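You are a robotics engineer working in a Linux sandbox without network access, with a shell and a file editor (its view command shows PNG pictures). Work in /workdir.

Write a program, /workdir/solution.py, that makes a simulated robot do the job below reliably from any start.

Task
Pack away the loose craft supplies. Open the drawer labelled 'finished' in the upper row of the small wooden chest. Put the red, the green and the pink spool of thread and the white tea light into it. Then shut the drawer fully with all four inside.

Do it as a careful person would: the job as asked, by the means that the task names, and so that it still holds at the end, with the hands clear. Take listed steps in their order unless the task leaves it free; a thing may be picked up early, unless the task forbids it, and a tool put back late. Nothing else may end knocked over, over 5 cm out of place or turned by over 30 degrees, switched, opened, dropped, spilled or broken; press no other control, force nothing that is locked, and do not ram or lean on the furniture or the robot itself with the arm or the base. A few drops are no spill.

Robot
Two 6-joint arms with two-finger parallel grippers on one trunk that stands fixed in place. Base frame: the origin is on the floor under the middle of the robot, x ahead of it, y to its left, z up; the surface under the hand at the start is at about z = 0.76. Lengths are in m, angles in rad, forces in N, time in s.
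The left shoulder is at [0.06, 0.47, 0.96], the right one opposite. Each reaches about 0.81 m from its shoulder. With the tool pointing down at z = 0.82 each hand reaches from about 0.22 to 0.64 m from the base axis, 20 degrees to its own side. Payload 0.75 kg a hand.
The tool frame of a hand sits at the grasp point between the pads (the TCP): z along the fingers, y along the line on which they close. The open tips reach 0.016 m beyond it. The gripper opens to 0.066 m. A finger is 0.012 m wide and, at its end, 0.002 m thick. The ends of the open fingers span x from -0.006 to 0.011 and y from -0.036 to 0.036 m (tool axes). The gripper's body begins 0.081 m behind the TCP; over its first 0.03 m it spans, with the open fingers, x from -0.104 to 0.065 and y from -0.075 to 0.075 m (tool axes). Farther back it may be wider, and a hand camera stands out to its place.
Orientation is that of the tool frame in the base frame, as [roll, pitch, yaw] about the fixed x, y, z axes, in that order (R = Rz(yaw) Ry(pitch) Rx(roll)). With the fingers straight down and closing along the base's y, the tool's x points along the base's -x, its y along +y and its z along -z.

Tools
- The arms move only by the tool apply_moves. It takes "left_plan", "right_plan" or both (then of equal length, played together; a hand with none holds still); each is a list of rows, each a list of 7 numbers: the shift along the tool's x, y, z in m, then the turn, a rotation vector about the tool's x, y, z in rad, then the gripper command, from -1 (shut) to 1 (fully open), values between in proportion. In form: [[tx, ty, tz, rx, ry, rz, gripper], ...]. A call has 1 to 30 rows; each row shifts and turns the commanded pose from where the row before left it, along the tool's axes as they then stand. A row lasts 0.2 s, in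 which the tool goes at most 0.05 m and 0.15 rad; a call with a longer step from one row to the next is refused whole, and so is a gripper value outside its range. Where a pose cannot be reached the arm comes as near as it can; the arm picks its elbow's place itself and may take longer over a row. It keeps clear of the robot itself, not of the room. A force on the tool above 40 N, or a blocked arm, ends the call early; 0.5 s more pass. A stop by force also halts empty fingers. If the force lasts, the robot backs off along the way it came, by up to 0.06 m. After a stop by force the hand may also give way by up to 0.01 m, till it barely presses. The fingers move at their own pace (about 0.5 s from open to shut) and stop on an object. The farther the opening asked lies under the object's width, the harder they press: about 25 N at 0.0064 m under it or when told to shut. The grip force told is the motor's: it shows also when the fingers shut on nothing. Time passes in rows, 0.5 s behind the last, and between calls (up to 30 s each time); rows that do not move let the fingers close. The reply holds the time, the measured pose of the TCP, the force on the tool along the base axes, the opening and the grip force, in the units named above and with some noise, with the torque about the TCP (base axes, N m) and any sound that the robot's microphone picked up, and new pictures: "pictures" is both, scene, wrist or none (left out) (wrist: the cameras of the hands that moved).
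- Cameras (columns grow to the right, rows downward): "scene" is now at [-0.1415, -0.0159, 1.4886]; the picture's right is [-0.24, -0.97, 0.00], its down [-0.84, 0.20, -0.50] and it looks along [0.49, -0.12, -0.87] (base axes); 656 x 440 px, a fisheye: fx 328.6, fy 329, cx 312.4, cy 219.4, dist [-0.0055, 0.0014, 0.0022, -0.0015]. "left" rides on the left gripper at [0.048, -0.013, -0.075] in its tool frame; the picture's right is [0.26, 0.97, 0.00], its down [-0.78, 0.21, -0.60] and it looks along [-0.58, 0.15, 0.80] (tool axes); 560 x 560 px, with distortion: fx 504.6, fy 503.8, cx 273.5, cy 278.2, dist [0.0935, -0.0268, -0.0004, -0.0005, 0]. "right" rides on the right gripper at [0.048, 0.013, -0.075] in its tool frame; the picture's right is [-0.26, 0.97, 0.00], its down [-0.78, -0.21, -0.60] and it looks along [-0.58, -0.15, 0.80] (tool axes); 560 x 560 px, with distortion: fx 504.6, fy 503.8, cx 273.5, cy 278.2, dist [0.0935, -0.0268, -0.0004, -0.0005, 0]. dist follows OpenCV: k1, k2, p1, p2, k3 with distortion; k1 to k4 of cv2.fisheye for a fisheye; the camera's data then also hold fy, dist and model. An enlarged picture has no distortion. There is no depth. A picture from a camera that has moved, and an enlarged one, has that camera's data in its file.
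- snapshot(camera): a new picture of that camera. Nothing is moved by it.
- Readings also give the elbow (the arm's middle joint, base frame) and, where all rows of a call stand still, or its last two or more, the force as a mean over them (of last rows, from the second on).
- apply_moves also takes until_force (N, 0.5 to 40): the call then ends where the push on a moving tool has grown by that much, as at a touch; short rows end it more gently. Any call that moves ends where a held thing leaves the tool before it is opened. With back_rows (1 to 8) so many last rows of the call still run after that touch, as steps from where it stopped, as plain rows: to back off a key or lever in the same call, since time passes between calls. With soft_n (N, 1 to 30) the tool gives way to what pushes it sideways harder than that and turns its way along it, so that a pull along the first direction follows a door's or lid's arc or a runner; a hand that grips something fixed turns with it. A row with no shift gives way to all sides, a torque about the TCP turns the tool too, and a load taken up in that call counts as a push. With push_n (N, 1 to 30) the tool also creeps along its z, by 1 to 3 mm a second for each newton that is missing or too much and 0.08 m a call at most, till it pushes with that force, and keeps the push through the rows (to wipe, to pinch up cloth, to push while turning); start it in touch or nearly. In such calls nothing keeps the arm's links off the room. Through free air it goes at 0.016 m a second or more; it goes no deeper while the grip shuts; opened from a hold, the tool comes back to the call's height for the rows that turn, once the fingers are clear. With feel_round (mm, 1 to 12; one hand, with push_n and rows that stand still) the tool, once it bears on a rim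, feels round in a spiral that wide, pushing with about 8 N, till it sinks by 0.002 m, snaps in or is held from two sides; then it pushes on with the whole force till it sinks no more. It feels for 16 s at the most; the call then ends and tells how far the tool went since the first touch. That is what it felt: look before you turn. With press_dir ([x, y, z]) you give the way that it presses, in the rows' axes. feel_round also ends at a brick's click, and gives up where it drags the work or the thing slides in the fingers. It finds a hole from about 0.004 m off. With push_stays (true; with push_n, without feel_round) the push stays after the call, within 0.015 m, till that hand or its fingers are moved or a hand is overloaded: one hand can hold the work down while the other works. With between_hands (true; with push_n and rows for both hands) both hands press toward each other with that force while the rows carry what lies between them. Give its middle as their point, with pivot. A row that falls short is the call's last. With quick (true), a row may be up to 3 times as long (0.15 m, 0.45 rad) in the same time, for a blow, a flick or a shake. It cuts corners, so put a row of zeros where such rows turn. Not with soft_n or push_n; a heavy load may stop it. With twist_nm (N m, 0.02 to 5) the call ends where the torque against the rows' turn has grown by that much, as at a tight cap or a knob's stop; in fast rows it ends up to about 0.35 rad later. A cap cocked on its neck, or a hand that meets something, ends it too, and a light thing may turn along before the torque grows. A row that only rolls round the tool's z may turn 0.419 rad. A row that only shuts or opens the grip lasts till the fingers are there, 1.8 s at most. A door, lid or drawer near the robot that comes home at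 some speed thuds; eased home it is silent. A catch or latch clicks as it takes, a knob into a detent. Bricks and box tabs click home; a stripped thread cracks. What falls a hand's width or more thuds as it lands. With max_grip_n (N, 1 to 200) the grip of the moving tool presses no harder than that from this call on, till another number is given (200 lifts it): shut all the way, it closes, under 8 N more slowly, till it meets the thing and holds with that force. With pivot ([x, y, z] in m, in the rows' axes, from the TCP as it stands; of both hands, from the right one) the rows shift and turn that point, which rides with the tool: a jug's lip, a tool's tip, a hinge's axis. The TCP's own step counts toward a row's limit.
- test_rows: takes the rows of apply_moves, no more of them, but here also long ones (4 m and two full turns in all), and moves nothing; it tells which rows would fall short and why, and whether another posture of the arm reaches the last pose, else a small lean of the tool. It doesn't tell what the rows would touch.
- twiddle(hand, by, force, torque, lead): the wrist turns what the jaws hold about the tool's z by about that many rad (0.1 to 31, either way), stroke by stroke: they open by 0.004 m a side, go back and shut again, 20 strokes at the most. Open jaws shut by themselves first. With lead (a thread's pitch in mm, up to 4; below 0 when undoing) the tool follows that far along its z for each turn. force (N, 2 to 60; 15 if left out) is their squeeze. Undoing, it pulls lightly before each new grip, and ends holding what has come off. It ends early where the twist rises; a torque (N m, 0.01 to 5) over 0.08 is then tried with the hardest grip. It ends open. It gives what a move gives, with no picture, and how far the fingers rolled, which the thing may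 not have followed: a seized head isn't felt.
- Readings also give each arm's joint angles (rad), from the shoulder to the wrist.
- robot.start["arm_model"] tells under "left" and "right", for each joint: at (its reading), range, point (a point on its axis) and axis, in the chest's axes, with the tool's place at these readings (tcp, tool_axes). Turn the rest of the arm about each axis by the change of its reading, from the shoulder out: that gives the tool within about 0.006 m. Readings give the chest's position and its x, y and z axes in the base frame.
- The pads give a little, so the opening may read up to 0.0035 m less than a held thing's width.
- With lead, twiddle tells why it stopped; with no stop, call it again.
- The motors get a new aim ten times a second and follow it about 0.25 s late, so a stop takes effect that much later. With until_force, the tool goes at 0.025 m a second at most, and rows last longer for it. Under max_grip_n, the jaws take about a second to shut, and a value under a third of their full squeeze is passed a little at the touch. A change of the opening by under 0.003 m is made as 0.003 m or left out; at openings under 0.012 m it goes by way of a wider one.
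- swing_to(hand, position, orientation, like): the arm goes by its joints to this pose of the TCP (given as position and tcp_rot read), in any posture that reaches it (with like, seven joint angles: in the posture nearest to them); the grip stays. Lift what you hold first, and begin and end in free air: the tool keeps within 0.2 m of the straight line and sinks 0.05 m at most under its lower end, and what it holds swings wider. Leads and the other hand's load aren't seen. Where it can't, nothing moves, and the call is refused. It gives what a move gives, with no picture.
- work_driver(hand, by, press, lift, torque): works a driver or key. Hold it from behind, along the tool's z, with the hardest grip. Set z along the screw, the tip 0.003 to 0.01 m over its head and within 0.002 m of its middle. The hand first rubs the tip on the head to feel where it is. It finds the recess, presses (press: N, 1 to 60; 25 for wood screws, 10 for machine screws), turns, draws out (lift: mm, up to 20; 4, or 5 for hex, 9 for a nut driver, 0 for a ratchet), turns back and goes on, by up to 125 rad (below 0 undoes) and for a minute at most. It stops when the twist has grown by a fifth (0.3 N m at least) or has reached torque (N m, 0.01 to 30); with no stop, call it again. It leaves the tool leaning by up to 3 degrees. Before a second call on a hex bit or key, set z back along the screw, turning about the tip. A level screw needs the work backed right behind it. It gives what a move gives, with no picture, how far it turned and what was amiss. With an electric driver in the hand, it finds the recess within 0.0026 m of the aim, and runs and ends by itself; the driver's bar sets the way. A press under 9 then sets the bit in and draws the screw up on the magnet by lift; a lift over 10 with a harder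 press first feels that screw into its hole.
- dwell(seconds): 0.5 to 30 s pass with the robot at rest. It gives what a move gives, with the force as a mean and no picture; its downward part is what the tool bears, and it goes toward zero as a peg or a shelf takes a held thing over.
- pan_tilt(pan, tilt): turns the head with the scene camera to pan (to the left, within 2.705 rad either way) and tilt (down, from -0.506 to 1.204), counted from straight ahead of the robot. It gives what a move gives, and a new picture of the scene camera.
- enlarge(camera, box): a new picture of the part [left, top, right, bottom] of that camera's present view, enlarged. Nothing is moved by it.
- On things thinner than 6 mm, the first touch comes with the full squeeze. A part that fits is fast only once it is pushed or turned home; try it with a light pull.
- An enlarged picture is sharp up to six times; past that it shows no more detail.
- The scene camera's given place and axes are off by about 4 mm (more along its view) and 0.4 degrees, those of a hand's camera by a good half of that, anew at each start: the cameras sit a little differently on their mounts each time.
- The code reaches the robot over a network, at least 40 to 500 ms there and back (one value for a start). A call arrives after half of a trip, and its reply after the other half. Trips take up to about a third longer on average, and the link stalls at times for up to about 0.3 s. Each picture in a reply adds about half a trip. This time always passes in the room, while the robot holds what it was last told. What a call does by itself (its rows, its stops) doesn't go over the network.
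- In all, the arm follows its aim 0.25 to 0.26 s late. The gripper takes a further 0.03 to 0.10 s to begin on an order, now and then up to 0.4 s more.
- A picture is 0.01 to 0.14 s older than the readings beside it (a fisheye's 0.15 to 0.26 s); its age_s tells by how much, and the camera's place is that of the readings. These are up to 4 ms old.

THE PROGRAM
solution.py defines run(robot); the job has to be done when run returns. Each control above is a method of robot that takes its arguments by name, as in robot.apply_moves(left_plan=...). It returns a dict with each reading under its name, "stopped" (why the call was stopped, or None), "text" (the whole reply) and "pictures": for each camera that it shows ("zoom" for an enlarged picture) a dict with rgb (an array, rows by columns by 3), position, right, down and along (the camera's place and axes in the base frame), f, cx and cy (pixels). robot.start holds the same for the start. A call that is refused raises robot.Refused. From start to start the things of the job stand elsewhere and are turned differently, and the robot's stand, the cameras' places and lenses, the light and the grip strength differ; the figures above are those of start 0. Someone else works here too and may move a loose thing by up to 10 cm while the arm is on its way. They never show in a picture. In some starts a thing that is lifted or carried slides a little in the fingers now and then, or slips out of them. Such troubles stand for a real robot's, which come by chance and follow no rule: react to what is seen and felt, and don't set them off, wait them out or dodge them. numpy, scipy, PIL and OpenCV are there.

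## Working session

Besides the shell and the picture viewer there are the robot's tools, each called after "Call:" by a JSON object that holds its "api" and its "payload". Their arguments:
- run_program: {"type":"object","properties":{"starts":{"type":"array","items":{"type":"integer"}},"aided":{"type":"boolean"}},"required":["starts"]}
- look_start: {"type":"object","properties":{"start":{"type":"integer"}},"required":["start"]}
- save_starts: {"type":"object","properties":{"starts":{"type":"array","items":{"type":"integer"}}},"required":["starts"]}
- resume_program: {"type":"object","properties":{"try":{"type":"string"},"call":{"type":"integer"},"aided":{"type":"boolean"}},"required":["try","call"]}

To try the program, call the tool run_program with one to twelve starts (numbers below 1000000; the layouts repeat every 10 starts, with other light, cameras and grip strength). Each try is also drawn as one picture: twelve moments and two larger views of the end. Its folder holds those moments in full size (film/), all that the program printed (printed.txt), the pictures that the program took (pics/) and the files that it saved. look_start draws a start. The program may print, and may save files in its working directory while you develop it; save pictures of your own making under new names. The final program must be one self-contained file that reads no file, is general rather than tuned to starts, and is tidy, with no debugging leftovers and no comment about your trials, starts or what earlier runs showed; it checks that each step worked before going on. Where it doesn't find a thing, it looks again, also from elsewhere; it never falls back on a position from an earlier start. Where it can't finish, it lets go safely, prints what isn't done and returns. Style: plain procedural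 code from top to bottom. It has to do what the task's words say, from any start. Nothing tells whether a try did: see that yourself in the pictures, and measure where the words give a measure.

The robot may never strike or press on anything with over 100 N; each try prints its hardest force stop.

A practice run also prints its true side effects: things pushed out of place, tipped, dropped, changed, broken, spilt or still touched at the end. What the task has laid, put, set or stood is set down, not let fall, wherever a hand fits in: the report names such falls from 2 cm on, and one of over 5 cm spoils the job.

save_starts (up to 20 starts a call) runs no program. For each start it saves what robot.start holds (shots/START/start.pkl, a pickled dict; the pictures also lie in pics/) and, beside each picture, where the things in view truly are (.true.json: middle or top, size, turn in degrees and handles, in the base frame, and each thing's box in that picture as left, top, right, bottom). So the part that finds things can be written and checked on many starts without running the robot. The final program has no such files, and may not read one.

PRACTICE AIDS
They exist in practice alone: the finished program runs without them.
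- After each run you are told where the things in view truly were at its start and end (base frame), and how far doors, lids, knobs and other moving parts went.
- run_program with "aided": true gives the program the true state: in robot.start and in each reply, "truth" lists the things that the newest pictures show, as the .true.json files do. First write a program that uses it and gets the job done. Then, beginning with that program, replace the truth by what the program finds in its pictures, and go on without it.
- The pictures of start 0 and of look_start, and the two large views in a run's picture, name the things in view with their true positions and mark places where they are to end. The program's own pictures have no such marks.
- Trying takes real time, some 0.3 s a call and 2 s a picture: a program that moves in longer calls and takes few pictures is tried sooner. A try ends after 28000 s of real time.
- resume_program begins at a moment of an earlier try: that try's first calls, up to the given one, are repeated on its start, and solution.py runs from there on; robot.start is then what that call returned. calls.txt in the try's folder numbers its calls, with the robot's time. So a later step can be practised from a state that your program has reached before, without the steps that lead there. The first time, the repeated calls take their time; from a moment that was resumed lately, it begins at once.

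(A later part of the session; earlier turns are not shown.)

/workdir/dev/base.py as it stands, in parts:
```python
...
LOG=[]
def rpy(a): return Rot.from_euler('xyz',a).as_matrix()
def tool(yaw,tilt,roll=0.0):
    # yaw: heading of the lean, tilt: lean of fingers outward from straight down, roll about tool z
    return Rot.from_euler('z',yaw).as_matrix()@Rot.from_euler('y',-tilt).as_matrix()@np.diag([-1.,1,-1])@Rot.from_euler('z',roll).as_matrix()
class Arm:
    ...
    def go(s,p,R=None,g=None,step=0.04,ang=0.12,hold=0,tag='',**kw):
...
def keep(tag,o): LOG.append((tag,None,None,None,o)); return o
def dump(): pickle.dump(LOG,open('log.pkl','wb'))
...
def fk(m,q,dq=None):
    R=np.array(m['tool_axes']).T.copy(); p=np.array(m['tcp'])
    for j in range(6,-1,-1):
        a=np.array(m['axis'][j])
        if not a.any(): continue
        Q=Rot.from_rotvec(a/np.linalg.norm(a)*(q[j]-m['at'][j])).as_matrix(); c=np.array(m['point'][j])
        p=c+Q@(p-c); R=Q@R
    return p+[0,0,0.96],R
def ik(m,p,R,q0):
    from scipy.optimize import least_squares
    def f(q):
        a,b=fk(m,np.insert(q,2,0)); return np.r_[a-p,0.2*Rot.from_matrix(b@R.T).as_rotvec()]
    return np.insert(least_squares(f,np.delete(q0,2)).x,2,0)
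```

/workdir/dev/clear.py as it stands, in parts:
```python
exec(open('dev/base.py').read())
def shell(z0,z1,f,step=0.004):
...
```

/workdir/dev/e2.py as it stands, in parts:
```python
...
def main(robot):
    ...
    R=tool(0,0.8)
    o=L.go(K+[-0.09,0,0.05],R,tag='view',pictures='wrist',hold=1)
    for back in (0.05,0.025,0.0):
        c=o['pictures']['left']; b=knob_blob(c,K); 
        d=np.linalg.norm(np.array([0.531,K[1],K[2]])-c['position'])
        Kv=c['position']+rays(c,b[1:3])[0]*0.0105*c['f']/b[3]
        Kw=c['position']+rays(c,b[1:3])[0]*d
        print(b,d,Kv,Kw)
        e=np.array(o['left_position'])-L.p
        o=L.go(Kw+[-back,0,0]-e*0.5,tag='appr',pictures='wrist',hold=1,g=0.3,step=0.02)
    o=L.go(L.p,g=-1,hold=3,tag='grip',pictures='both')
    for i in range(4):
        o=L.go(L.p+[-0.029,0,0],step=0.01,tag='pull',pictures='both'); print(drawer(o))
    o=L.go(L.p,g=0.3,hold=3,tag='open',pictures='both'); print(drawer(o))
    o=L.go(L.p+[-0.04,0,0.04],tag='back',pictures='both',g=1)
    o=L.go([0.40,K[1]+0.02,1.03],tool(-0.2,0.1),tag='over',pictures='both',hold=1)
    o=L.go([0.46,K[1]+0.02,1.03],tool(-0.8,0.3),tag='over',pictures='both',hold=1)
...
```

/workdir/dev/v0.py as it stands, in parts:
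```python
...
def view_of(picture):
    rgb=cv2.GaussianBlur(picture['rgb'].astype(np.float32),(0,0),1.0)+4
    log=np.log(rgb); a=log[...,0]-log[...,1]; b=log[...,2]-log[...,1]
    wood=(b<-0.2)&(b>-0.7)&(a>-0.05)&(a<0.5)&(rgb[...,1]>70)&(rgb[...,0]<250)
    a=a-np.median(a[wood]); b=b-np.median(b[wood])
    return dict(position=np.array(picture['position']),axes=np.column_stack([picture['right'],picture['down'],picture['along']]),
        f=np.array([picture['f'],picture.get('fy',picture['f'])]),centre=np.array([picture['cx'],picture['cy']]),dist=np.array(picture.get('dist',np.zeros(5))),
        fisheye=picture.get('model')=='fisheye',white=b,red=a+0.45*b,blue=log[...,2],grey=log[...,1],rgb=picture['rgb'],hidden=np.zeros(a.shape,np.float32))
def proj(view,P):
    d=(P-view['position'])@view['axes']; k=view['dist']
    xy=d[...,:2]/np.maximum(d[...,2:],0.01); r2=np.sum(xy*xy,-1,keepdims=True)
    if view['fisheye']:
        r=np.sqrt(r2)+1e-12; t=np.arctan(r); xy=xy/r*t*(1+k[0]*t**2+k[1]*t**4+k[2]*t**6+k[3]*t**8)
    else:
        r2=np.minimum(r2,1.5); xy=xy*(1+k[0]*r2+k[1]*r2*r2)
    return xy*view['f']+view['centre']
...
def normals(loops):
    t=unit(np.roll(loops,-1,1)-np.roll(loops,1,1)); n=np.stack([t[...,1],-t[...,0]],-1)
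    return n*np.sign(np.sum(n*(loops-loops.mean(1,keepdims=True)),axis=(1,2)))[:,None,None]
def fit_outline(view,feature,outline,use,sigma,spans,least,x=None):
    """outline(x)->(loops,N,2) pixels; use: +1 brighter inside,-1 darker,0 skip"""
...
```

Call:
{"api": "run_program", "payload": {"starts": [21,47], "aided": true}}

```text
start 21: the program ran to its end; ended at 87 s after 82 calls; force stops 0; side effects: none; picture: runs/007_start21/film.png
truly, at the start (base frame, m): finished drawer middle [0.612, 0.056, 0.891], slid to 0.0005 (shut 0.0, open 0.12); thread spool middle [0.472, -0.141, 0.781], turned 49.0 degrees; thread spool middle [0.453, -0.089, 0.781], turned -154.0 degrees; thread spool middle [0.507, 0.234, 0.781], turned 72.0 degrees; tea light middle [0.407, 0.075, 0.772], turned 35.0 degrees
truly, at the end (base frame, m): finished drawer middle [0.612, 0.056, 0.891], slid to 0.0005 (shut 0.0, open 0.12); thread spool middle [0.472, -0.141, 0.781], turned 49.0 degrees; thread spool middle [0.453, -0.089, 0.781], turned -154.0 degrees; thread spool middle [0.507, 0.234, 0.781], turned 72.0 degrees; tea light middle [0.407, 0.075, 0.772], turned 35.0 degrees; circles drawer middle [0.611, 0.184, 0.891], slid to 0.001 (shut 0.0, open 0.12); picture circle middle [0.631, 0.159, 0.872], turned 60.0 degrees; picture circle middle [0.631, 0.207, 0.872], turned 10.0 degrees; magnets drawer middle [0.612, 0.056, 0.795], slid to 0.0001 (shut 0.0, open 0.12); findings chest middle [0.639, 0.184, 0.86], turned -90.0 degrees; domes drawer middle [0.612, 0.184, 0.795], slid to 0.0 (shut 0.0, open 0.12); rings drawer middle [0.61, 0.312, 0.891], slid to 0.0014 (shut 0.0, open 0.12); powder tray middle [0.575, -0.162, 0.783], turned -90.0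 degrees; caps drawer middle [0.612, 0.312, 0.795], slid to 0.0002 (shut 0.0, open 0.12); blank bottle cap middle [0.631, 0.289, 0.778], turned -20.0 degrees
truly, parts that move: finished drawer slides from 0 (shut) to 120 (open) mm: 0.5 at the start, 0.5 to 0.5 on the way, 0.5 at the end; circles drawer slides from 0 (shut) to 120 (open) mm: 1 at the start, 1 to 1 on the way, 1 at the end; magnets drawer slides from 0 (shut) to 120 (open) mm: 0.1 at the start, 0.1 to 0.1 on the way, 0.1 at the end; domes drawer slides from 0 (shut) to 120 (open) mm: 0 at the start, 0 to 0 on the way, 0 at the end; rings drawer slides from 0 (shut) to 120 (open) mm: 1.4 at the start, 1.4 to 1.4 on the way, 1.4 at the end; caps drawer slides from 0 (shut) to 120 (open) mm: 0.2 at the start, 0.2 to 0.2 on the way, 0.2 at the end

start 47: the program ran to its end; ended at 78 s after 82 calls; force stops 0; side effects: none; picture: runs/007_start47/film.png
truly, at the start (base frame, m): finished drawer middle [0.612, 0.056, 0.891], slid to 0.0005 (shut 0.0, open 0.12); thread spool middle [0.368, -0.184, 0.781], turned -145.0 degrees; thread spool middle [0.366, -0.005, 0.781], turned 149.0 degrees; thread spool middle [0.415, 0.344, 0.781], turned -60.0 degrees; tea light middle [0.457, 0.1, 0.772], turned -164.0 degrees
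truly, at the end (base frame, m): finished drawer middle [0.612, 0.056, 0.891], slid to 0.0005 (shut 0.0, open 0.12); thread spool middle [0.368, -0.184, 0.781], turned -145.0 degrees; thread spool middle [0.366, -0.005, 0.781], turned 149.0 degrees; thread spool middle [0.415, 0.344, 0.781], turned -60.0 degrees; tea light middle [0.457, 0.1, 0.772], turned -164.0 degrees; circles drawer middle [0.611, 0.184, 0.891], slid to 0.001 (shut 0.0, open 0.12); picture circle middle [0.631, 0.159, 0.872], turned 60.0 degrees; picture circle middle [0.631, 0.207, 0.872], turned 10.0 degrees; magnets drawer middle [0.612, 0.056, 0.795], slid to 0.0001 (shut 0.0, open 0.12); findings chest middle [0.639, 0.184, 0.86], turned -90.0 degrees; domes drawer middle [0.612, 0.184, 0.795], slid to 0.0 (shut 0.0, open 0.12); rings drawer middle [0.61, 0.312, 0.891], slid to 0.0014 (shut 0.0, open 0.12); key ring middle [0.632, 0.332, 0.873], turned -89.0 degrees; powder tray middle [0.575, -0.162, 0.783], turned -90.0 degrees; caps drawer middle [0.612, 0.312, 0.795], slid to 0.0002 (shut 0.0, open 0.12); blank bottle cap middle [0.631, 0.289, 0.778], turned -20.0 degrees
truly, parts that move: finished drawer slides from 0 (shut) to 120 (open) mm: 0.5 at the start, 0.5 to 0.5 on the way, 0.5 at the end; circles drawer slides from 0 (shut) to 120 (open) mm: 1 at the start, 1 to 1 on the way, 1 at the end; magnets drawer slides from 0 (shut) to 120 (open) mm: 0.1 at the start, 0.1 to 0.1 on the way, 0.1 at the end; domes drawer slides from 0 (shut) to 120 (open) mm: 0 at the start, 0 to 0 on the way, 0 at the end; rings drawer slides from 0 (shut) to 120 (open) mm: 1.4 at the start, 1.4 to 1.4 on the way, 1.4 at the end; caps drawer slides from 0 (shut) to 120 (open) mm: 0.2 at the start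, 0.2 to 0.2 on the way, 0.2 at the end
```

```bash
cd /workdir; cat > /tmp/c.py <<'E'
exec(open('dev/base.py').read())
import matplotlib; matplotlib.use('Agg'); import matplotlib.pyplot as plt
fig,ax=plt.subplots(4,2,figsize=(16,11))
for k,s in enumerate((21,47)):
    L=pickle.load(open(f'runs/007_start{s}/log.pkl','rb')); st=L[0][4]; m=st['arm_model']['left']
    E=[];Q=[];QC=[];F=[]
    for t,h,pc,Rc,o in L[1:]:
        q=np.array(o['left_joint angles']); qc=ik(m,pc,Rc,q)
        E.append(np.array(o['left_position'])-pc); Q.append(np.delete(q,2)); QC.append(np.delete(qc,2)); F.append(o['left_ft_force'])
    E,Q,QC,F=map(np.array,(E,Q,QC,F))
    ax[0,k].plot(E*1000,'.-'); ax[0,k].legend('xyz'); ax[1,k].plot((QC-Q)*1000,'.-'); ax[1,k].legend('123456'); ax[2,k].plot((QC-QC[0])*1000,'.-'); ax[3,k].plot(F,'.-')
    for a in ax[:,k]: a.grid()
plt.tight_layout(); plt.savefig('view/a.png',dpi=80)
E
python3 /tmp/c.py
```

```text
Traceback (most recent call last):
  File "/tmp/c.py", line 2, in <module>
    import matplotlib; matplotlib.use('Agg'); import matplotlib.pyplot as plt
    ^^^^^^^^^^^^^^^^^
ModuleNotFoundError: No module named 'matplotlib'
```

View /workdir/view/a.png

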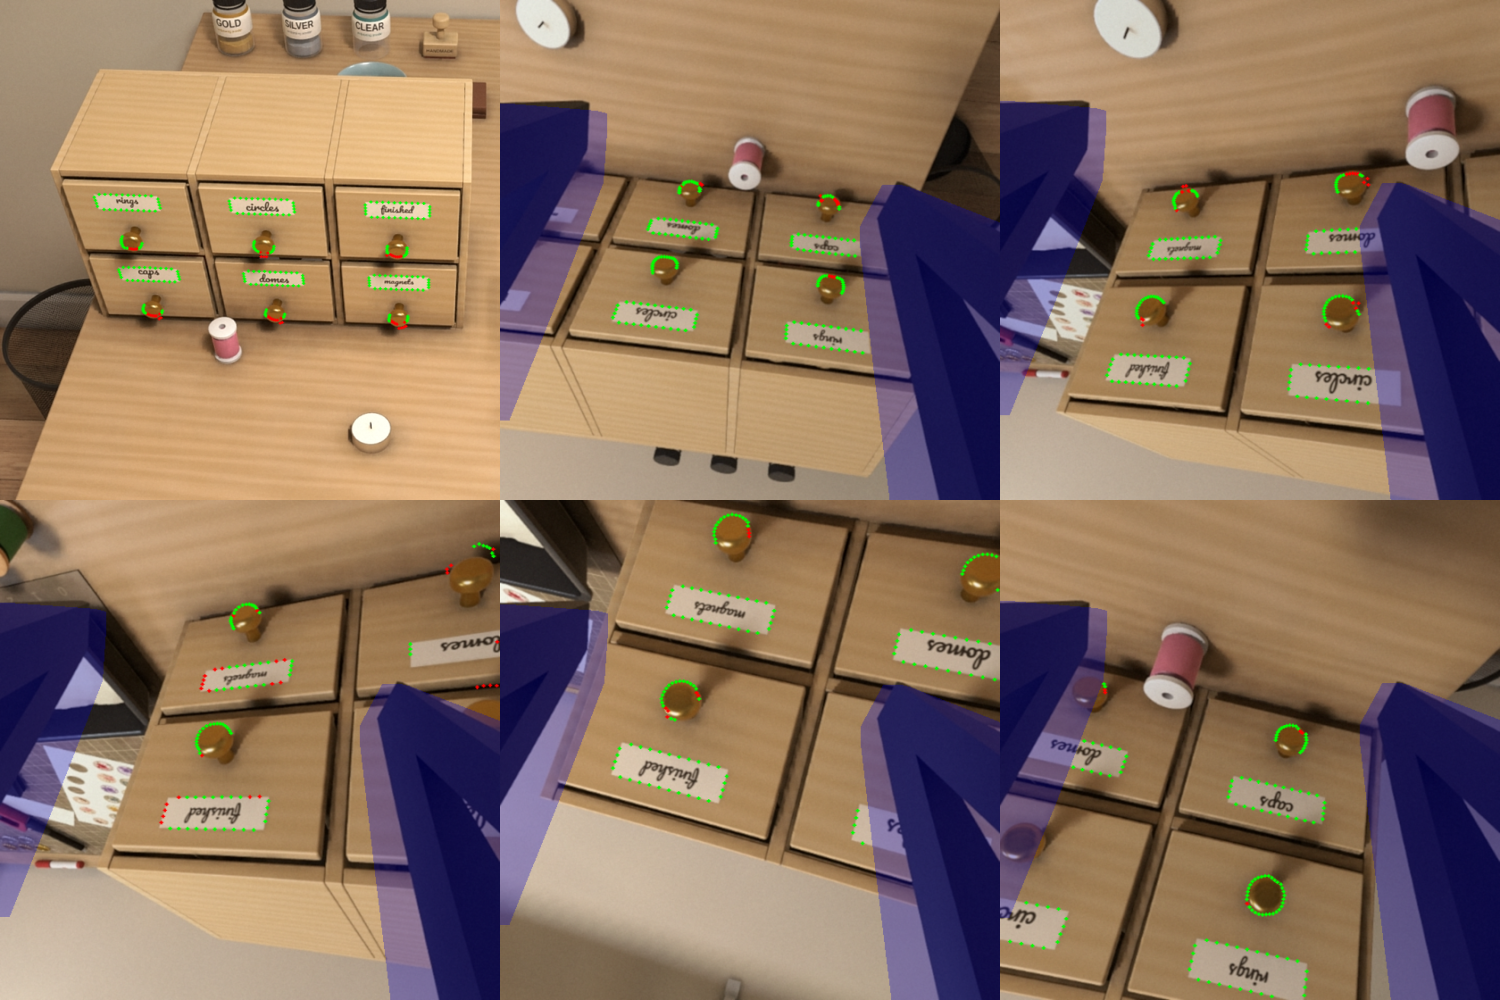

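```bash
cd /workdir; cat > dev/plot.py <<'E'
import numpy as np, cv2
COL=[(0,0,220),(0,160,0),(220,0,0),(0,160,220),(200,0,200),(90,90,90),(160,160,0)]
def plot(Y,title='',X=None,size=(700,240),lim=None):
    Y=np.array(Y,float); Y=Y.reshape(len(Y),-1); W,H=size; im=np.full((H,W,3),255,np.uint8)
    X=np.arange(len(Y)) if X is None else np.array(X,float)
    lo,hi=lim or (np.nanmin(Y),np.nanmax(Y)+1e-9); f=lambda x,y:(int(40+(x-X.min())/(np.ptp(X)+1e-9)*(W-50)),int(H-12-(y-lo)/(hi-lo)*(H-30)))
    st=10**np.floor(np.log10((hi-lo)/2)); st*=2 if (hi-lo)/st>10 else 1
    for y in np.arange(np.ceil(lo/st)*st,hi,st):
        cv2.line(im,f(X.min(),y),f(X.max(),y),(215,215,215)); cv2.putText(im,f'{y:.4g}',(0,f(0,y)[1]+4),0,0.38,(0,0,0))
    for k in range(Y.shape[1]):
        P=[f(x,y) for x,y in zip(X,Y[:,k])]
        cv2.polylines(im,[np.array(P)],False,COL[k%7],1,cv2.LINE_AA)
        for p in P: cv2.circle(im,p,2,COL[k%7],-1)
    cv2.putText(im,title,(45,12),0,0.45,(0,0,0)); return im
E
cat > /tmp/c.py <<'E'
exec(open('dev/base.py').read()); exec(open('dev/plot.py').read())
cols=[]
for k,s in enumerate((21,47)):
    L=pickle.load(open(f'runs/007_start{s}/log.pkl','rb')); st=L[0][4]; m=st['arm_model']['left']
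    E=[];Q=[];QC=[];F=[]
    for t,h,pc,Rc,o in L[1:]:
        q=np.array(o['left_joint angles']); qc=ik(m,pc,Rc,q)
        E.append(np.array(o['left_position'])-pc); Q.append(np.delete(q,2)); QC.append(np.delete(qc,2)); F.append(o['left_ft_force'])
    E,Q,QC,F=map(np.array,(E,Q,QC,F))
    cols.append(np.vstack([plot(E*1000,'err xyz (r,g,b)'),plot((QC-Q)*1000,'lag mrad r g b orange magenta grey',size=(700,300)),plot((QC-QC[0])*1000,'cmd'),plot(F,'F')]))
cv2.imwrite('view/a.png',np.hstack(cols))
E
python3 /tmp/c.py
```

```text
(no output)
```

View /workdir/view/a.png

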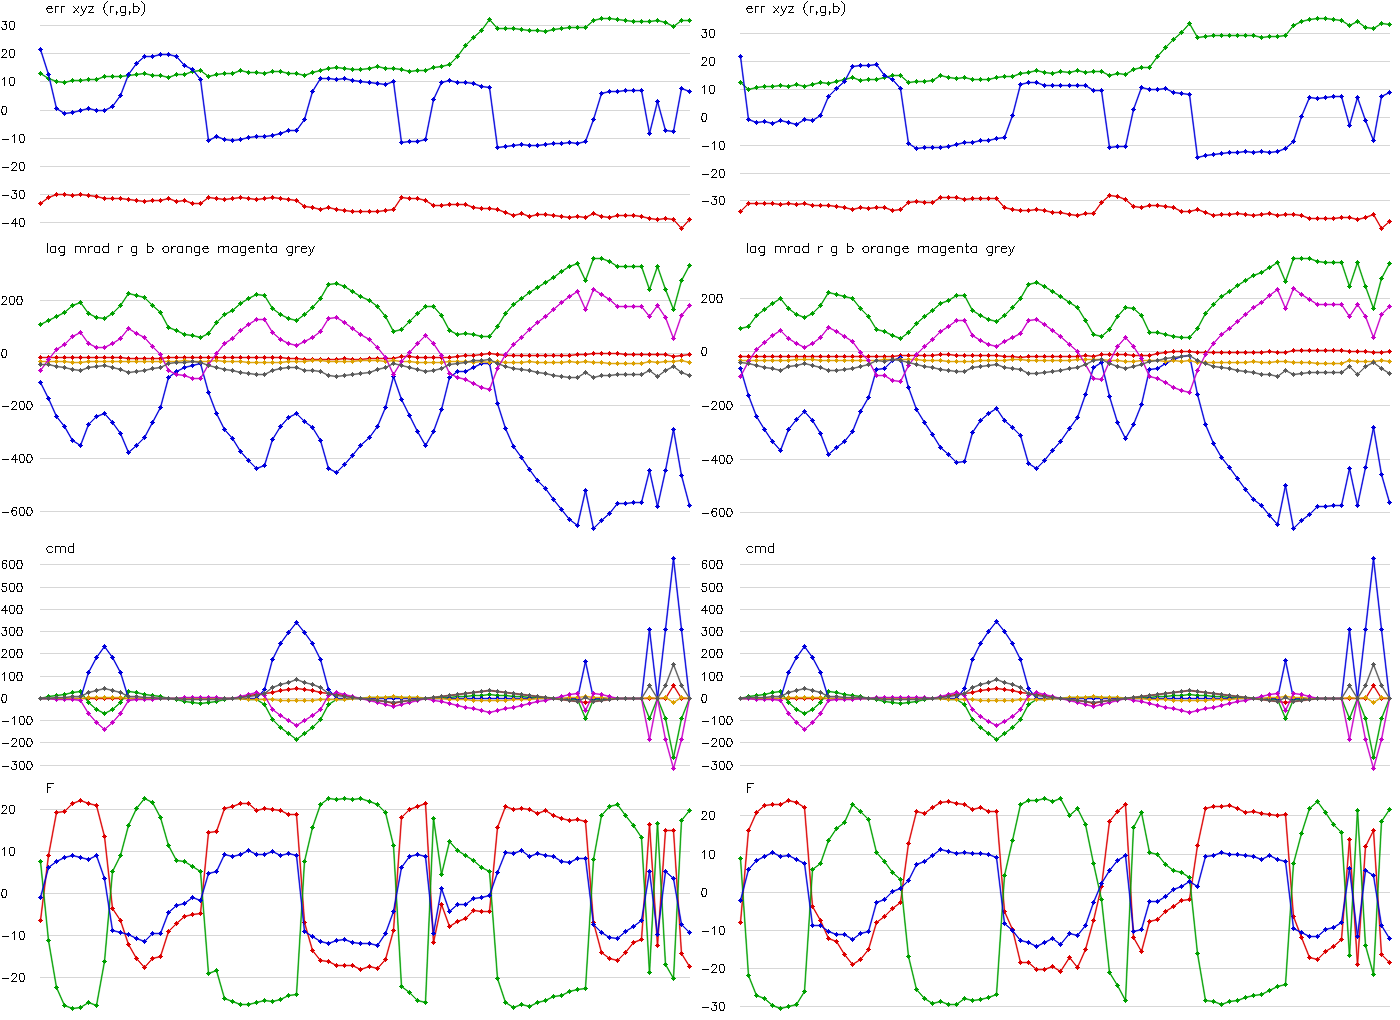

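```bash
cd /workdir
cat > dev/opt.py <<'E'
exec(open('dev/base.py').read())
from scipy.optimize import minimize
def seg(a,b,step=0.004):
    a,b=np.array(a,float),np.array(b,float); return a+np.linspace(0,1,max(2,int(np.linalg.norm(b-a)/step)+1))[:,None]*(b-a)
def prism(A,B,step=0.004):
    A,B=np.array(A),np.array(B); return np.vstack([seg(a,b,step) for a,b in zip(A,B)]+[seg(A[i],A[(i+1)%4],step) for i in range(4)]+[seg(B[i],B[(i+1)%4],step) for i in range(4)])
def quad(x0,x1,y0,y1,z): return [(x0,y0,z),(x1,y0,z),(x1,y1,z),(x0,y1,z)]
def hand(gap):
    g=gap/2; q=lambda z:quad(-min(0.028,0.006+0.32*(0.016-z)),min(0.028,0.006+0.32*(0.016-z)),g,g+min(0.028,0.002+0.43*(0.016-z)),z)
    f=np.vstack([prism(q(0.016),q(-0.015)),prism(q(-0.015),q(-0.03)),prism(q(-0.03),q(-0.045)),prism(q(-0.045),q(-0.06)),prism(quad(-.02,.02,g,g+.026,-.06),quad(-.02,.02,g,g+.026,-.075),.006)])
    box=lambda x0,x1,y0,y1,z0,z1:prism(quad(x0,x1,y0,y1,z0),quad(x0,x1,y0,y1,z1),0.006)
    return np.vstack([f,f*[1,-1,1],box(-.022,.022,-.075,.075,-.075,-.105),box(.038,.062,-.023,-.003,-.071,-.094),box(-.115,-.063,-.022,.022,-.092,-.135)])
def boxes(s):
    B=np.array([(.546-s,.554-s,-.058,.058,.868,.950),(.554-s,.56,.052,.057,.866,.923),(.554-s,.56,-.057,-.052,.866,.923),(.554,.724,-.068,.324,.952,.96),(.554,.724,-.068,-.06,.76,.96),(.554,.724,.06,.324,.76,.96),(.545,.56,.07,.32,.77,.95),(.522,.546,.118,.138,.885,.905)])
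    return (B[:,0::2]+B[:,1::2])/2,(B[:,1::2]-B[:,0::2])/2
def clear(P,C,H):
    d=np.abs(P[:,None]-C)-H
    return (np.linalg.norm(np.maximum(d,0),axis=2)+np.minimum(d.max(2),0)).min(0)
def reach(p,R,yd): return np.linalg.norm(p+[0,yd,0]-0.2*R[:,2]-[0.06,0.47,0.96])
def att(yaw,tilt,lean): return tool(yaw,tilt)@Rot.from_euler('x',lean).as_matrix()
C,H=boxes(0.119)
def best(G,gap,yd,lim,leanmax,starts=(0,-0.7,-1.4)):
    pts=hand(gap); out=[]
    for yaw0 in starts:
        def f(x):
            R=att(x[0],x[1],np.clip(x[2],-leanmax,leanmax)); p=np.array(G)-0.008*R[:,2]
            return -clear(p+pts@R.T,C,H).min()+3*max(0,reach(p,R,yd)-lim)
        s=minimize(f,[yaw0,0.35,0],method='Nelder-Mead',options=dict(initial_simplex=np.array([yaw0,0.35,0])+np.vstack([np.zeros(3),np.eye(3)*.12]),maxfev=150))
        out.append((-s.fun,s.x[0],s.x[1],np.clip(s.x[2],-leanmax,leanmax)))
    c,a,b,l=max(out); return f"{c*1000:5.1f}(y{np.degrees(a):4.0f} t{np.degrees(b):3.0f} l{np.degrees(l):3.0f})"
if __name__=='__main__':
    for yd,lim in((0.006,0.592),(0.056,0.585)):
        print('spool',yd)
        for x in(0.48,0.495,0.51,0.525,0.54,0.55): print(x,*[best((x,y,0.909),0.034,yd,lim,0.14) for y in(-0.018,0,0.018,0.03)])
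        print('tea',yd)
        for x in(0.475,0.485,0.495,0.51,0.525): print(x,*[best((x,y,0.889),0.043,yd,lim,0.17) for y in(-0.02,0,0.02)])
E
time python3 dev/opt.py
```

```text
spool 0.006
0.48   4.4(y  -3 t 18 l  8)  10.0(y  -2 t 13 l  8)   8.6(y -92 t 23 l  6)   4.2(y -90 t 12 l -1)
0.495  14.2(y -93 t 28 l -2)  14.5(y -90 t 26 l -1)  11.9(y -89 t 17 l -3)   5.4(y -87 t  9 l -8)
0.51  11.4(y -79 t 30 l -8)  11.4(y -79 t 30 l -8)   9.5(y -85 t 18 l -8)   3.8(y -87 t 13 l -8)
0.525   5.9(y -23 t 26 l  8)   8.3(y  -8 t 23 l  8)   1.7(y -50 t 23 l -8)  -1.2(y -35 t 23 l -7)
0.54   6.5(y  -9 t 31 l  8)   9.3(y   1 t 29 l  8)   1.3(y   1 t 35 l -1)  -1.6(y -40 t 45 l -8)
0.55   5.8(y  -3 t 37 l  8)   8.6(y   2 t 35 l  6)  -1.6(y -23 t 43 l -1)  -1.3(y -14 t 40 l -2)
tea 0.006
0.475  -2.7(y -13 t 21 l 10)  -2.8(y  -0 t 21 l -1)  -2.5(y -86 t 26 l  5)
0.485  -2.6(y  -2 t 25 l  4)   2.6(y   1 t 18 l  4)  -1.8(y   3 t 20 l -1)
0.495  -0.8(y -15 t 19 l 10)   5.6(y -92 t 18 l -5)  -1.2(y -78 t 20 l -2)
0.51   3.5(y -59 t 23 l -3)   3.3(y -65 t 17 l -8)  -1.2(y -72 t 19 l -8)
0.525   0.3(y -40 t 28 l  1)  -1.2(y -45 t 28 l -2)  -1.7(y -61 t 39 l-10)
spool 0.056
0.48   9.2(y -97 t 22 l  3)  16.6(y   1 t  3 l  8)  11.9(y -93 t 16 l  8)   6.8(y -91 t  5 l  2)
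0.495  14.5(y -90 t 25 l -1)  20.1(y   5 t 12 l  3)  15.2(y -91 t  8 l -2)   9.2(y -87 t -2 l -8)
0.51  11.4(y -79 t 30 l -8)  19.5(y   8 t 15 l  5)   9.5(y -85 t 18 l -8)   7.7(y -87 t  3 l -8)
0.525   9.1(y  -6 t 22 l  8)  17.5(y   7 t 17 l  6)   7.2(y   8 t 24 l -3)  -1.2(y -35 t 24 l -7)
0.54   8.3(y  -6 t 30 l  8)  12.8(y   0 t 27 l  0)   8.1(y  10 t 32 l -5)  -1.3(y -15 t 25 l  5)
0.55   5.8(y  -3 t 37 l  8)   8.6(y  -0 t 35 l -1)   5.9(y   3 t 37 l -8)  -1.8(y  -0 t 26 l -3)
tea 0.056
0.475  -2.8(y   0 t 21 l  1)  -2.8(y  -0 t 21 l -1)  -1.8(y  -5 t  9 l  6)
0.485  -1.8(y   0 t 20 l  4)   8.4(y   4 t  8 l  2)  -1.8(y   3 t 20 l -1)
0.495   7.1(y -91 t 15 l -3)   8.5(y -90 t 11 l -2)  -1.2(y -78 t 20 l -3)
0.51   3.3(y -66 t 17 l -8)   3.4(y -67 t 14 l-10)  -1.2(y -72 t 19 l -8)
0.525   0.2(y -38 t 27 l  1)   6.1(y   9 t 17 l  5)  -1.7(y -61 t 39 l-10)
real	0m42.257s
user	0m34.581s
sys	0m7.126s
```

```bash
cd /workdir; cat > dev/e4.py <<'E'
def run(robot):
    try: main(robot)
    finally: dump()
def main(robot):
    Arm.rep=lambda s,o,tag: LOG.append((tag,s.h,s.p.copy(),s.R.copy(),o))
    keep('start',robot.start)
    L=Arm(robot,'left'); m=robot.start['arm_model']['left']
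    for p,R in(([0.455,0.02,0.93],tool(-0.15,0.4)),([0.33,0.12,0.88],tool(-0.6,0.5))):
        L.go(np.array(p)+[-0.04,0.04,0.03],R,tag='go')
        o=L.go(p,R,tag='go'); q=ik(m,L.p,L.R,np.array(o['left_joint angles']))
        sg=np.array([1,1,0,-1,1,1,1.])
        for sgn,n,st in((1,4,0.012),(-1,8,0.012),(1,8,0.012),(-1,1,0.08),(1,1,0.08),(-1,1,0.05)):
            for i in range(n):
                q=q+sg*sgn*st; a,b=fk(m,q); L.go(a,b,tag='step',step=0.008 if n==1 else 0.04)
        for i in range(2): L.go(a,b,tag='hold',hold=8)
E
cat dev/base.py dev/e4.py > solution.py
```

```text
(no output)
```

Call:
{"api": "run_program", "payload": {"starts": [21,47], "aided": true}}

```text
start 21: the program ran to its end; ended at 65 s after 54 calls; force stops 0; side effects: none; picture: runs/008_start21/film.png
truly, at the start (base frame, m): finished drawer middle [0.612, 0.056, 0.891], slid to 0.0005 (shut 0.0, open 0.12); thread spool middle [0.472, -0.141, 0.781], turned 49.0 degrees; thread spool middle [0.453, -0.089, 0.781], turned -154.0 degrees; thread spool middle [0.507, 0.234, 0.781], turned 72.0 degrees; tea light middle [0.407, 0.075, 0.772], turned 35.0 degrees
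truly, at the end (base frame, m): finished drawer middle [0.612, 0.056, 0.891], slid to 0.0005 (shut 0.0, open 0.12); thread spool middle [0.472, -0.141, 0.781], turned 49.0 degrees; thread spool middle [0.453, -0.089, 0.781], turned -154.0 degrees; thread spool middle [0.507, 0.234, 0.781], turned 72.0 degrees; tea light middle [0.407, 0.075, 0.772], turned 35.0 degrees; circles drawer middle [0.611, 0.184, 0.891], slid to 0.001 (shut 0.0, open 0.12); domes drawer middle [0.612, 0.184, 0.795], slid to 0.0 (shut 0.0, open 0.12); magnets drawer middle [0.612, 0.056, 0.795], slid to 0.0001 (shut 0.0, open 0.12); picture circle middle [0.631, 0.159, 0.872], turned 60.0 degrees; picture circle middle [0.631, 0.207, 0.872], turned 10.0 degrees; findings chest middle [0.639, 0.184, 0.86], turned -90.0 degrees; rings drawer middle [0.61, 0.312, 0.891], slid to 0.0014 (shut 0.0, open 0.12); caps drawer middle [0.612, 0.312, 0.795], slid to 0.0002 (shut 0.0, open 0.12); blank bottle cap middle [0.631, 0.289, 0.778], turned -20.0 degrees; powder tray middle [0.575, -0.162, 0.783], turned -90.0 degrees
truly, parts that move: finished drawer slides from 0 (shut) to 120 (open) mm: 0.5 at the start, 0.5 to 0.5 on the way, 0.5 at the end; circles drawer slides from 0 (shut) to 120 (open) mm: 1 at the start, 1 to 1 on the way, 1 at the end; magnets drawer slides from 0 (shut) to 120 (open) mm: 0.1 at the start, 0.1 to 0.1 on the way, 0.1 at the end; domes drawer slides from 0 (shut) to 120 (open) mm: 0 at the start, 0 to 0 on the way, 0 at the end; rings drawer slides from 0 (shut) to 120 (open) mm: 1.4 at the start, 1.4 to 1.4 on the way, 1.4 at the end; caps drawer slides from 0 (shut) to 120 (open) mm: 0.2 at the start, 0.2 to 0.2 on the way, 0.2 at the end

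start 47: the program ran to its end; ended at 59 s after 54 calls; force stops 0; side effects: none; picture: runs/008_start47/film.png
truly, at the start (base frame, m): finished drawer middle [0.612, 0.056, 0.891], slid to 0.0005 (shut 0.0, open 0.12); thread spool middle [0.368, -0.184, 0.781], turned -145.0 degrees; thread spool middle [0.366, -0.005, 0.781], turned 149.0 degrees; thread spool middle [0.415, 0.344, 0.781], turned -60.0 degrees; tea light middle [0.457, 0.1, 0.772], turned -164.0 degrees
truly, at the end (base frame, m): finished drawer middle [0.612, 0.056, 0.891], slid to 0.0005 (shut 0.0, open 0.12); thread spool middle [0.368, -0.184, 0.781], turned -145.0 degrees; thread spool middle [0.366, -0.005, 0.781], turned 149.0 degrees; thread spool middle [0.415, 0.344, 0.781], turned -60.0 degrees; tea light middle [0.457, 0.1, 0.772], turned -164.0 degrees; circles drawer middle [0.611, 0.184, 0.891], slid to 0.001 (shut 0.0, open 0.12); domes drawer middle [0.612, 0.184, 0.795], slid to 0.0 (shut 0.0, open 0.12); magnets drawer middle [0.612, 0.056, 0.795], slid to 0.0001 (shut 0.0, open 0.12); picture circle middle [0.631, 0.159, 0.872], turned 60.0 degrees; picture circle middle [0.631, 0.207, 0.872], turned 10.0 degrees; findings chest middle [0.639, 0.184, 0.86], turned -90.0 degrees; rings drawer middle [0.61, 0.312, 0.891], slid to 0.0014 (shut 0.0, open 0.12); caps drawer middle [0.612, 0.312, 0.795], slid to 0.0002 (shut 0.0, open 0.12); blank bottle cap middle [0.631, 0.289, 0.778], turned -20.0 degrees; key ring middle [0.632, 0.332, 0.873], turned -89.0 degrees; blank bottle cap middle [0.632, 0.338, 0.778], turned -44.0 degrees
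truly, parts that move: finished drawer slides from 0 (shut) to 120 (open) mm: 0.5 at the start, 0.5 to 0.5 on the way, 0.5 at the end; circles drawer slides from 0 (shut) to 120 (open) mm: 1 at the start, 1 to 1 on the way, 1 at the end; magnets drawer slides from 0 (shut) to 120 (open) mm: 0.1 at the start, 0.1 to 0.1 on the way, 0.1 at the end; domes drawer slides from 0 (shut) to 120 (open) mm: 0 at the start, 0 to 0 on the way, 0 at the end; rings drawer slides from 0 (shut) to 120 (open) mm: 1.4 at the start, 1.4 to 1.4 on the way, 1.4 at the end; caps drawer slides from 0 (shut) to 120 (open) mm: 0.2 at the start, 0.2 to 0.2 on the way, 0.2 at the end
```

```bash
cd /workdir; sed -i 's/007_/008_/' /tmp/c.py; ls runs | tail -2; python3 /tmp/c.py
```

```text
008_start21
008_start47
```

View /workdir/view/a.png

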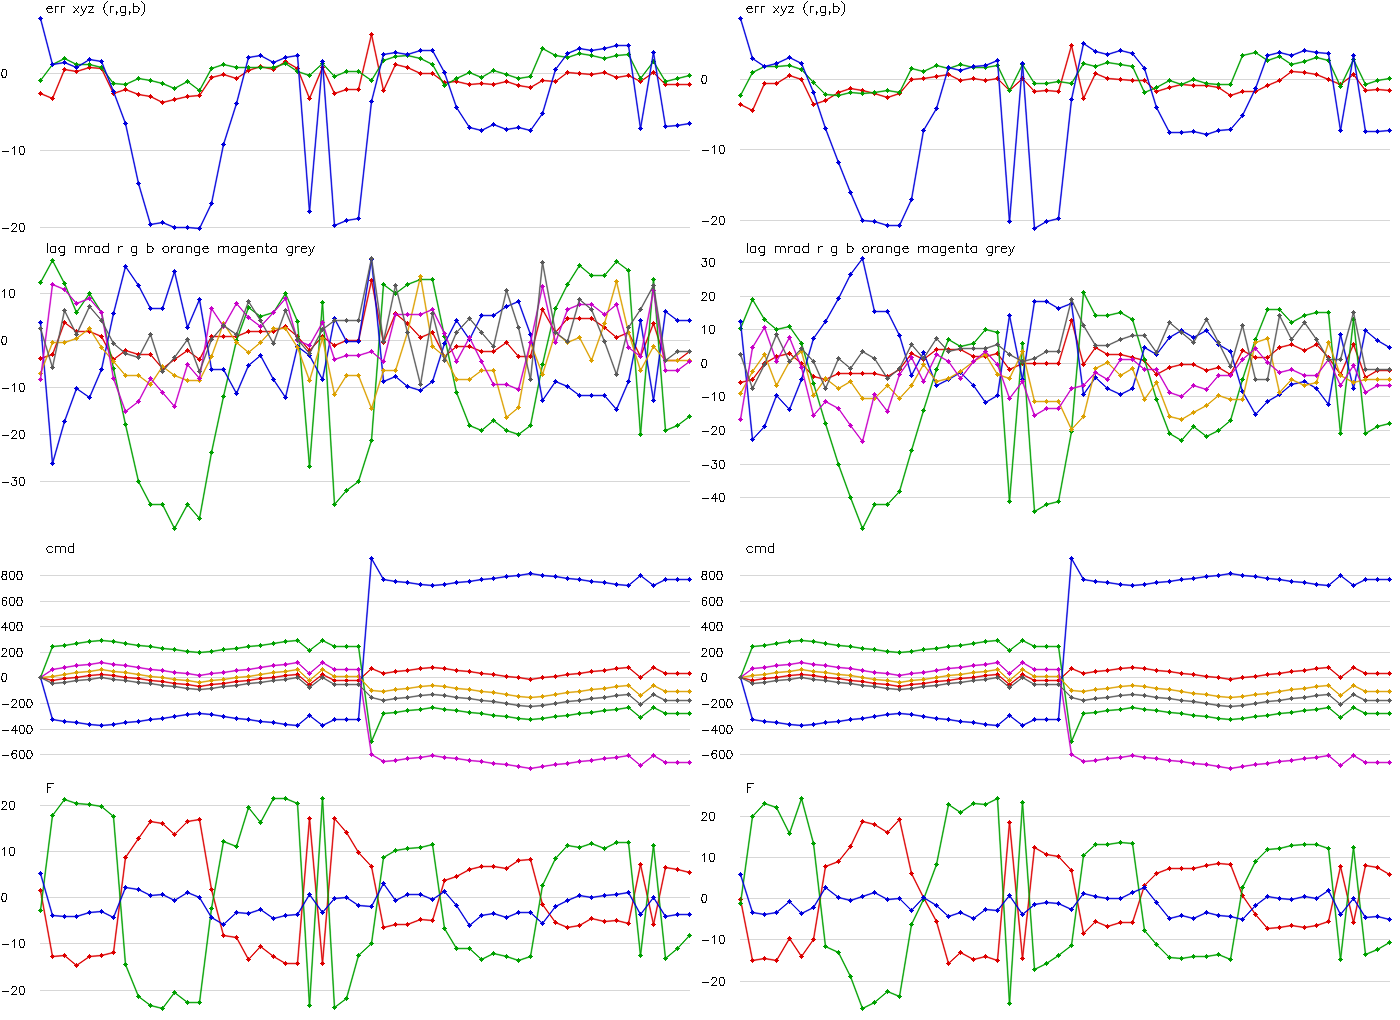

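```bash
cd /workdir
cat > /tmp/f.py <<'E'
exec(open('dev/base.py').read()); exec(open('dev/v0.py').read())
import glob
ims=[]
for s,h in ((21,'left'),(47,'right')):
    L=pickle.load(open(f'runs/004_start{s}/log.pkl','rb'))
    for t,hh,pc,Rc,o in L:
        if t=='view' and hh==h: break
    for o in (o,[e[4] for e in L if e[0]=='fingers'][2]):
        v=view_of(o['pictures'][h]); p=np.array(o[h+'_position']); R=rpy(o[h+'_tcp_rot']); gap=o[h+'_opening']
        im=(255*(v['rgb'][...,::-1]/255.)**0.5).astype(np.uint8).copy()
        for sg in(1,-1):
            Q=[[(sx*min(0.028,0.006+0.32*d),sg*(gap/2+t*min(0.028,0.002+0.43*d)),0.016-d) for sx,t in((1,0),(1,1),(-1,1),(-1,0))] for d in(0,0.02,0.04,0.06)]
            uv=proj(v,p+np.array(Q)@R.T)
            cv2.polylines(im,[np.int32(uv[:,k]) for k in range(4)],False,(0,255,0),1); cv2.polylines(im,[np.int32(u) for u in uv],True,(0,0,255),1)
        ims.append(im)
cv2.imwrite('view/a.png',np.vstack([np.hstack(ims[:2]),np.hstack(ims[2:])]))
E
python3 /tmp/f.py
```

```text
(no output)
```

View /workdir/view/a.png

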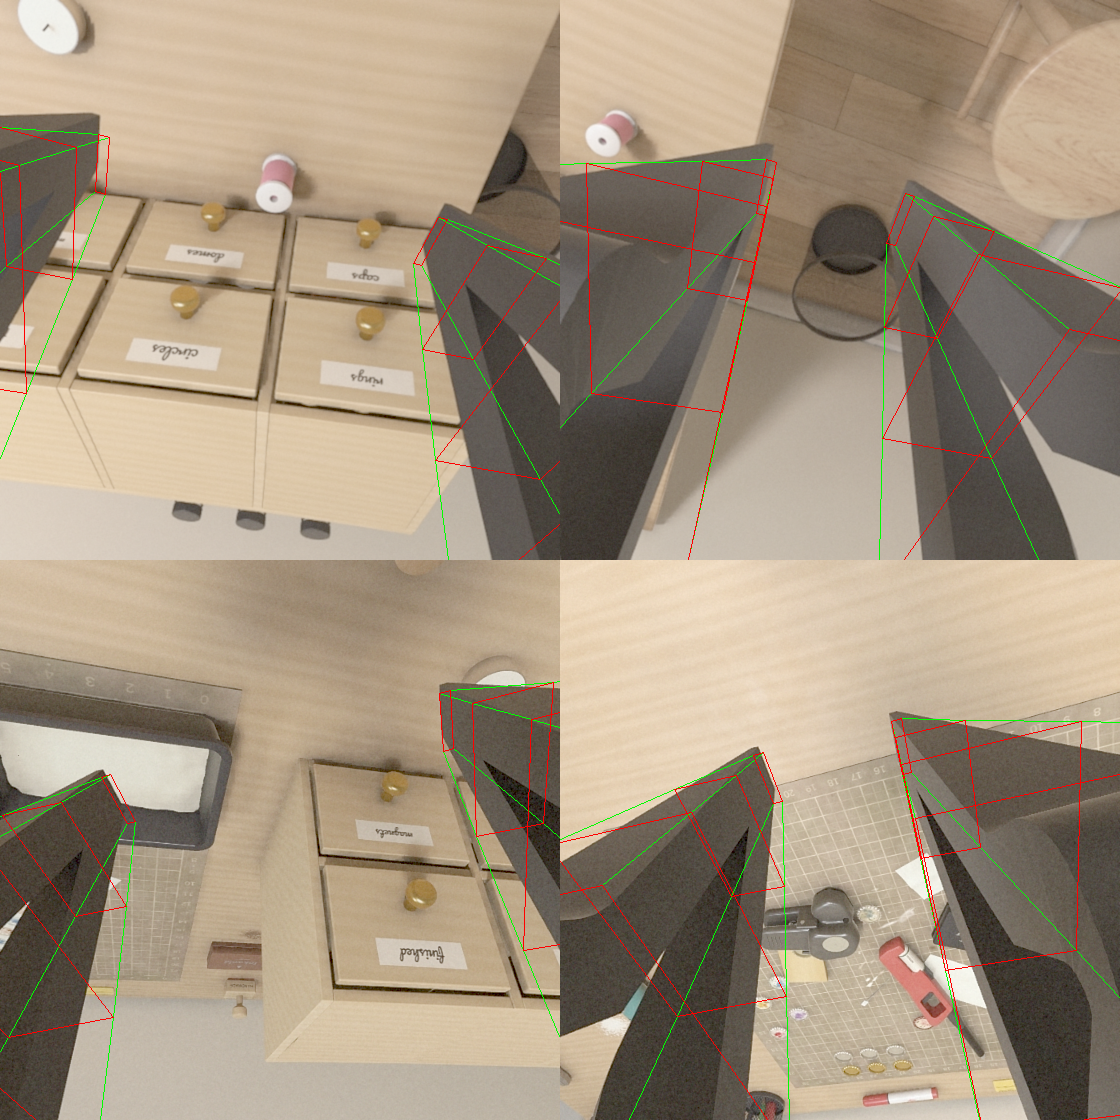

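```bash
cd /workdir; cat > /tmp/f.py <<'E'
exec(open('dev/base.py').read()); exec(open('dev/v0.py').read())
import glob
from scipy.optimize import least_squares
def small(o,h):
    v=view_of(o['pictures'][h]); p=np.array(o[h+'_position']); R=rpy(o[h+'_tcp_rot'])
    v=dict(v,position=R.T@(v['position']-p),axes=R.T@v['axes'],gap=o[h+'_opening']); 
    for k in('white','red','blue'): v.pop(k)
    return v
S=[]
for s in (21,26,33,47,58):
    L=pickle.load(open(f'runs/004_start{s}/log.pkl','rb'))
    for h in('left','right'):
        S.append(dict(k=(s,h),V=[small(e[4],h) for e in L if e[0]=='fingers'][1:3]+[small(e[4],h) for e in L if e[0]=='view' and e[1]==h][:2],x=np.zeros(3)))
for s in list(range(20))+list(range(100,120)):
    o=pickle.load(open(f'shots/{s}/start.pkl','rb'))
    for h in('left','right'): S.append(dict(k=(s,h),V=[small(o,h)],x=np.zeros(3)))
print(S[0]['V'][0]['position'],S[2]['V'][0]['position'],S[1]['V'][0]['position'])
def model(g,gap):
    xa,xb,ya,yb,ax,ay,bx,by=g; A=np.array([xa,gap/2+ya,0.016]); B=np.array([xb,gap/2+yb,0.016])
    V=np.array([A+0.02*np.array([ax,ay,-1]),A,B,B+0.02*np.array([bx,by,-1])]); t=np.arange(10)/10
    P=(V[:,None]+(np.roll(V,-1,0)-V)[:,None]*t[:,None]).reshape(-1,3); use=-1.0*(np.tile(t,4)>0.1)*(np.arange(40)<30)*(np.tile(t,4)<0.85)
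    return np.array([P,P*[1,-1,1]]),np.array([use,use])
g=np.array([0.007,-0.005,0.001,0.001,0.32,0.05,-0.25,0.05]); g0=g.copy()
for it in range(5):
    for w in S:
        xs=[]
        for v in w['V']:
            loops,use=model(g,v['gap']); x,fr,n,cov,rms=fit_outline(v,v['grey'],lambda x:proj(v,loops-x),use,np.full(3,0.003),(24,12,6) if it<2 else (5,3),0.15,w['x'])
            v['pts'],v['good']=v['dbg'][0],v['dbg'][1]; v['nrm']=normals(v['dbg'][3]).reshape(-1,2); v['fr']=fr; v['x']=x; xs.append(x)
        w['x']=np.median(xs,0)
    U=[w for w in S if it<1 or w['V'][0]['fr']>0.5]
    def res(z):
        out=[(z[:8]-g0)/np.r_[[0.003]*4,[0.2]*4],z[8:]/0.002]
        for i,w in enumerate(U):
            for v in w['V']:
                r=np.sum((proj(v,model(z[:8],v['gap'])[0]-z[8+3*i:11+3*i]).reshape(-1,2)-v['pts'])*v['nrm'],1)[v['good']]; out.append(r/np.sqrt(1+(r/2)**2))
        return np.concatenate(out)
    z=np.r_[g,np.concatenate([w['x'] for w in U])]
    for k in range(3):
        r=res(z); J=np.stack([(res(z+1e-6*e)-r)/1e-6 for e in np.eye(len(z))],1); z=z-np.linalg.lstsq(J,r,rcond=None)[0]
    g=z[:8]
    for i,w in enumerate(U): w['x']=z[8+3*i:11+3*i]
    X=z[8:].reshape(-1,3); print(it,len(U),np.round(g,4),np.median(np.abs(r)),'mean',X.mean(0),'sd',X.std(0),flush=True)
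    if it==3: break
for w in S[:10]: print(w['k'],np.round(w['x']*1000,1),[(np.round(v['x']*1000,1).tolist(),round(v['fr'],2)) for v in w['V'][2:]])
E
time python3 /tmp/f.py
```

```text
[ 0.0477 -0.0127 -0.075 ] [ 0.0476 -0.0131 -0.0751] [ 0.0479  0.0124 -0.0754]
0 90 [ 0.0088 -0.0016  0.0001  0.      0.2281  0.3475 -0.3491  0.0947] 0.3336367182635341 mean [ 0.0004  0.0003 -0.0004] sd [0.0017 0.0015 0.0025]
1 90 [ 0.0088 -0.0016  0.     -0.0001  0.1468  0.603  -0.3531  0.0967] 0.31115708343979404 mean [ 0.0004  0.0004 -0.0004] sd [0.0018 0.0016 0.0029]
2 88 [ 0.0089 -0.0015  0.     -0.0001  0.1307  0.6607 -0.3545  0.0975] 0.2999698675487061 mean [ 0.0004  0.0003 -0.0002] sd [0.0017 0.0015 0.0026]
3 89 [ 0.0089 -0.0015  0.     -0.0001  0.1348  0.6494 -0.3546  0.0974] 0.3027399028635972 mean [ 0.0004  0.0003 -0.0002] sd [0.0017 0.0015 0.0026]
(21, 'left') [-1.7  1.2  2.2] [([-2.1, 1.4, 2.2], np.float64(0.85)), ([-1.5, 1.2, 2.1], np.float64(0.83))]
(21, 'right') [-0.8  3.2  2.2] [([-0.8, 3.3, 2.2], np.float64(1.0)), ([-0.6, 3.1, 2.3], np.float64(0.98))]
(26, 'left') [-0.  -0.2  0.4] [([0.1, 0.0, 0.4], np.float64(0.83)), ([0.2, -0.5, 0.4], np.float64(0.9))]
(26, 'right') [ 2.9 -1.9 -0.1] [([3.0, -1.8, -0.0], np.float64(1.0)), ([2.7, -1.5, -0.1], np.float64(0.93))]
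(33, 'left') [ 2.7 -1.9 -3.2] [([2.8, -1.7, -3.3], np.float64(0.9)), ([2.6, -1.9, -3.3], np.float64(0.9))]
(33, 'right') [-1.5  0.5  3.2] [([-1.7, 0.7, 3.4], np.float64(0.95)), ([-1.5, 0.3, 3.2], np.float64(0.98))]
(47, 'left') [-2.6  0.2  0.5] [([-2.8, 0.3, -0.1], np.float64(0.69)), ([-2.7, 0.1, 0.2], np.float64(0.74))]
(47, 'right') [0.2 0.3 1.4] [([0.1, 0.4, 1.4], np.float64(0.9)), ([0.3, 0.3, 1.6], np.float64(0.98))]
(58, 'left') [ 2.   2.1 -1.7] [([2.0, 2.0, -1.7], np.float64(0.93)), ([1.9, 2.3, -1.6], np.float64(0.9))]
(58, 'right') [-0.8  1.7  1. ] [([-0.8, 2.1, 0.7], np.float64(0.9)), ([-0.4, 1.5, 0.7], np.float64(0.93))]
real	0m39.738s
user	0m40.623s
sys	0m0.972s
```

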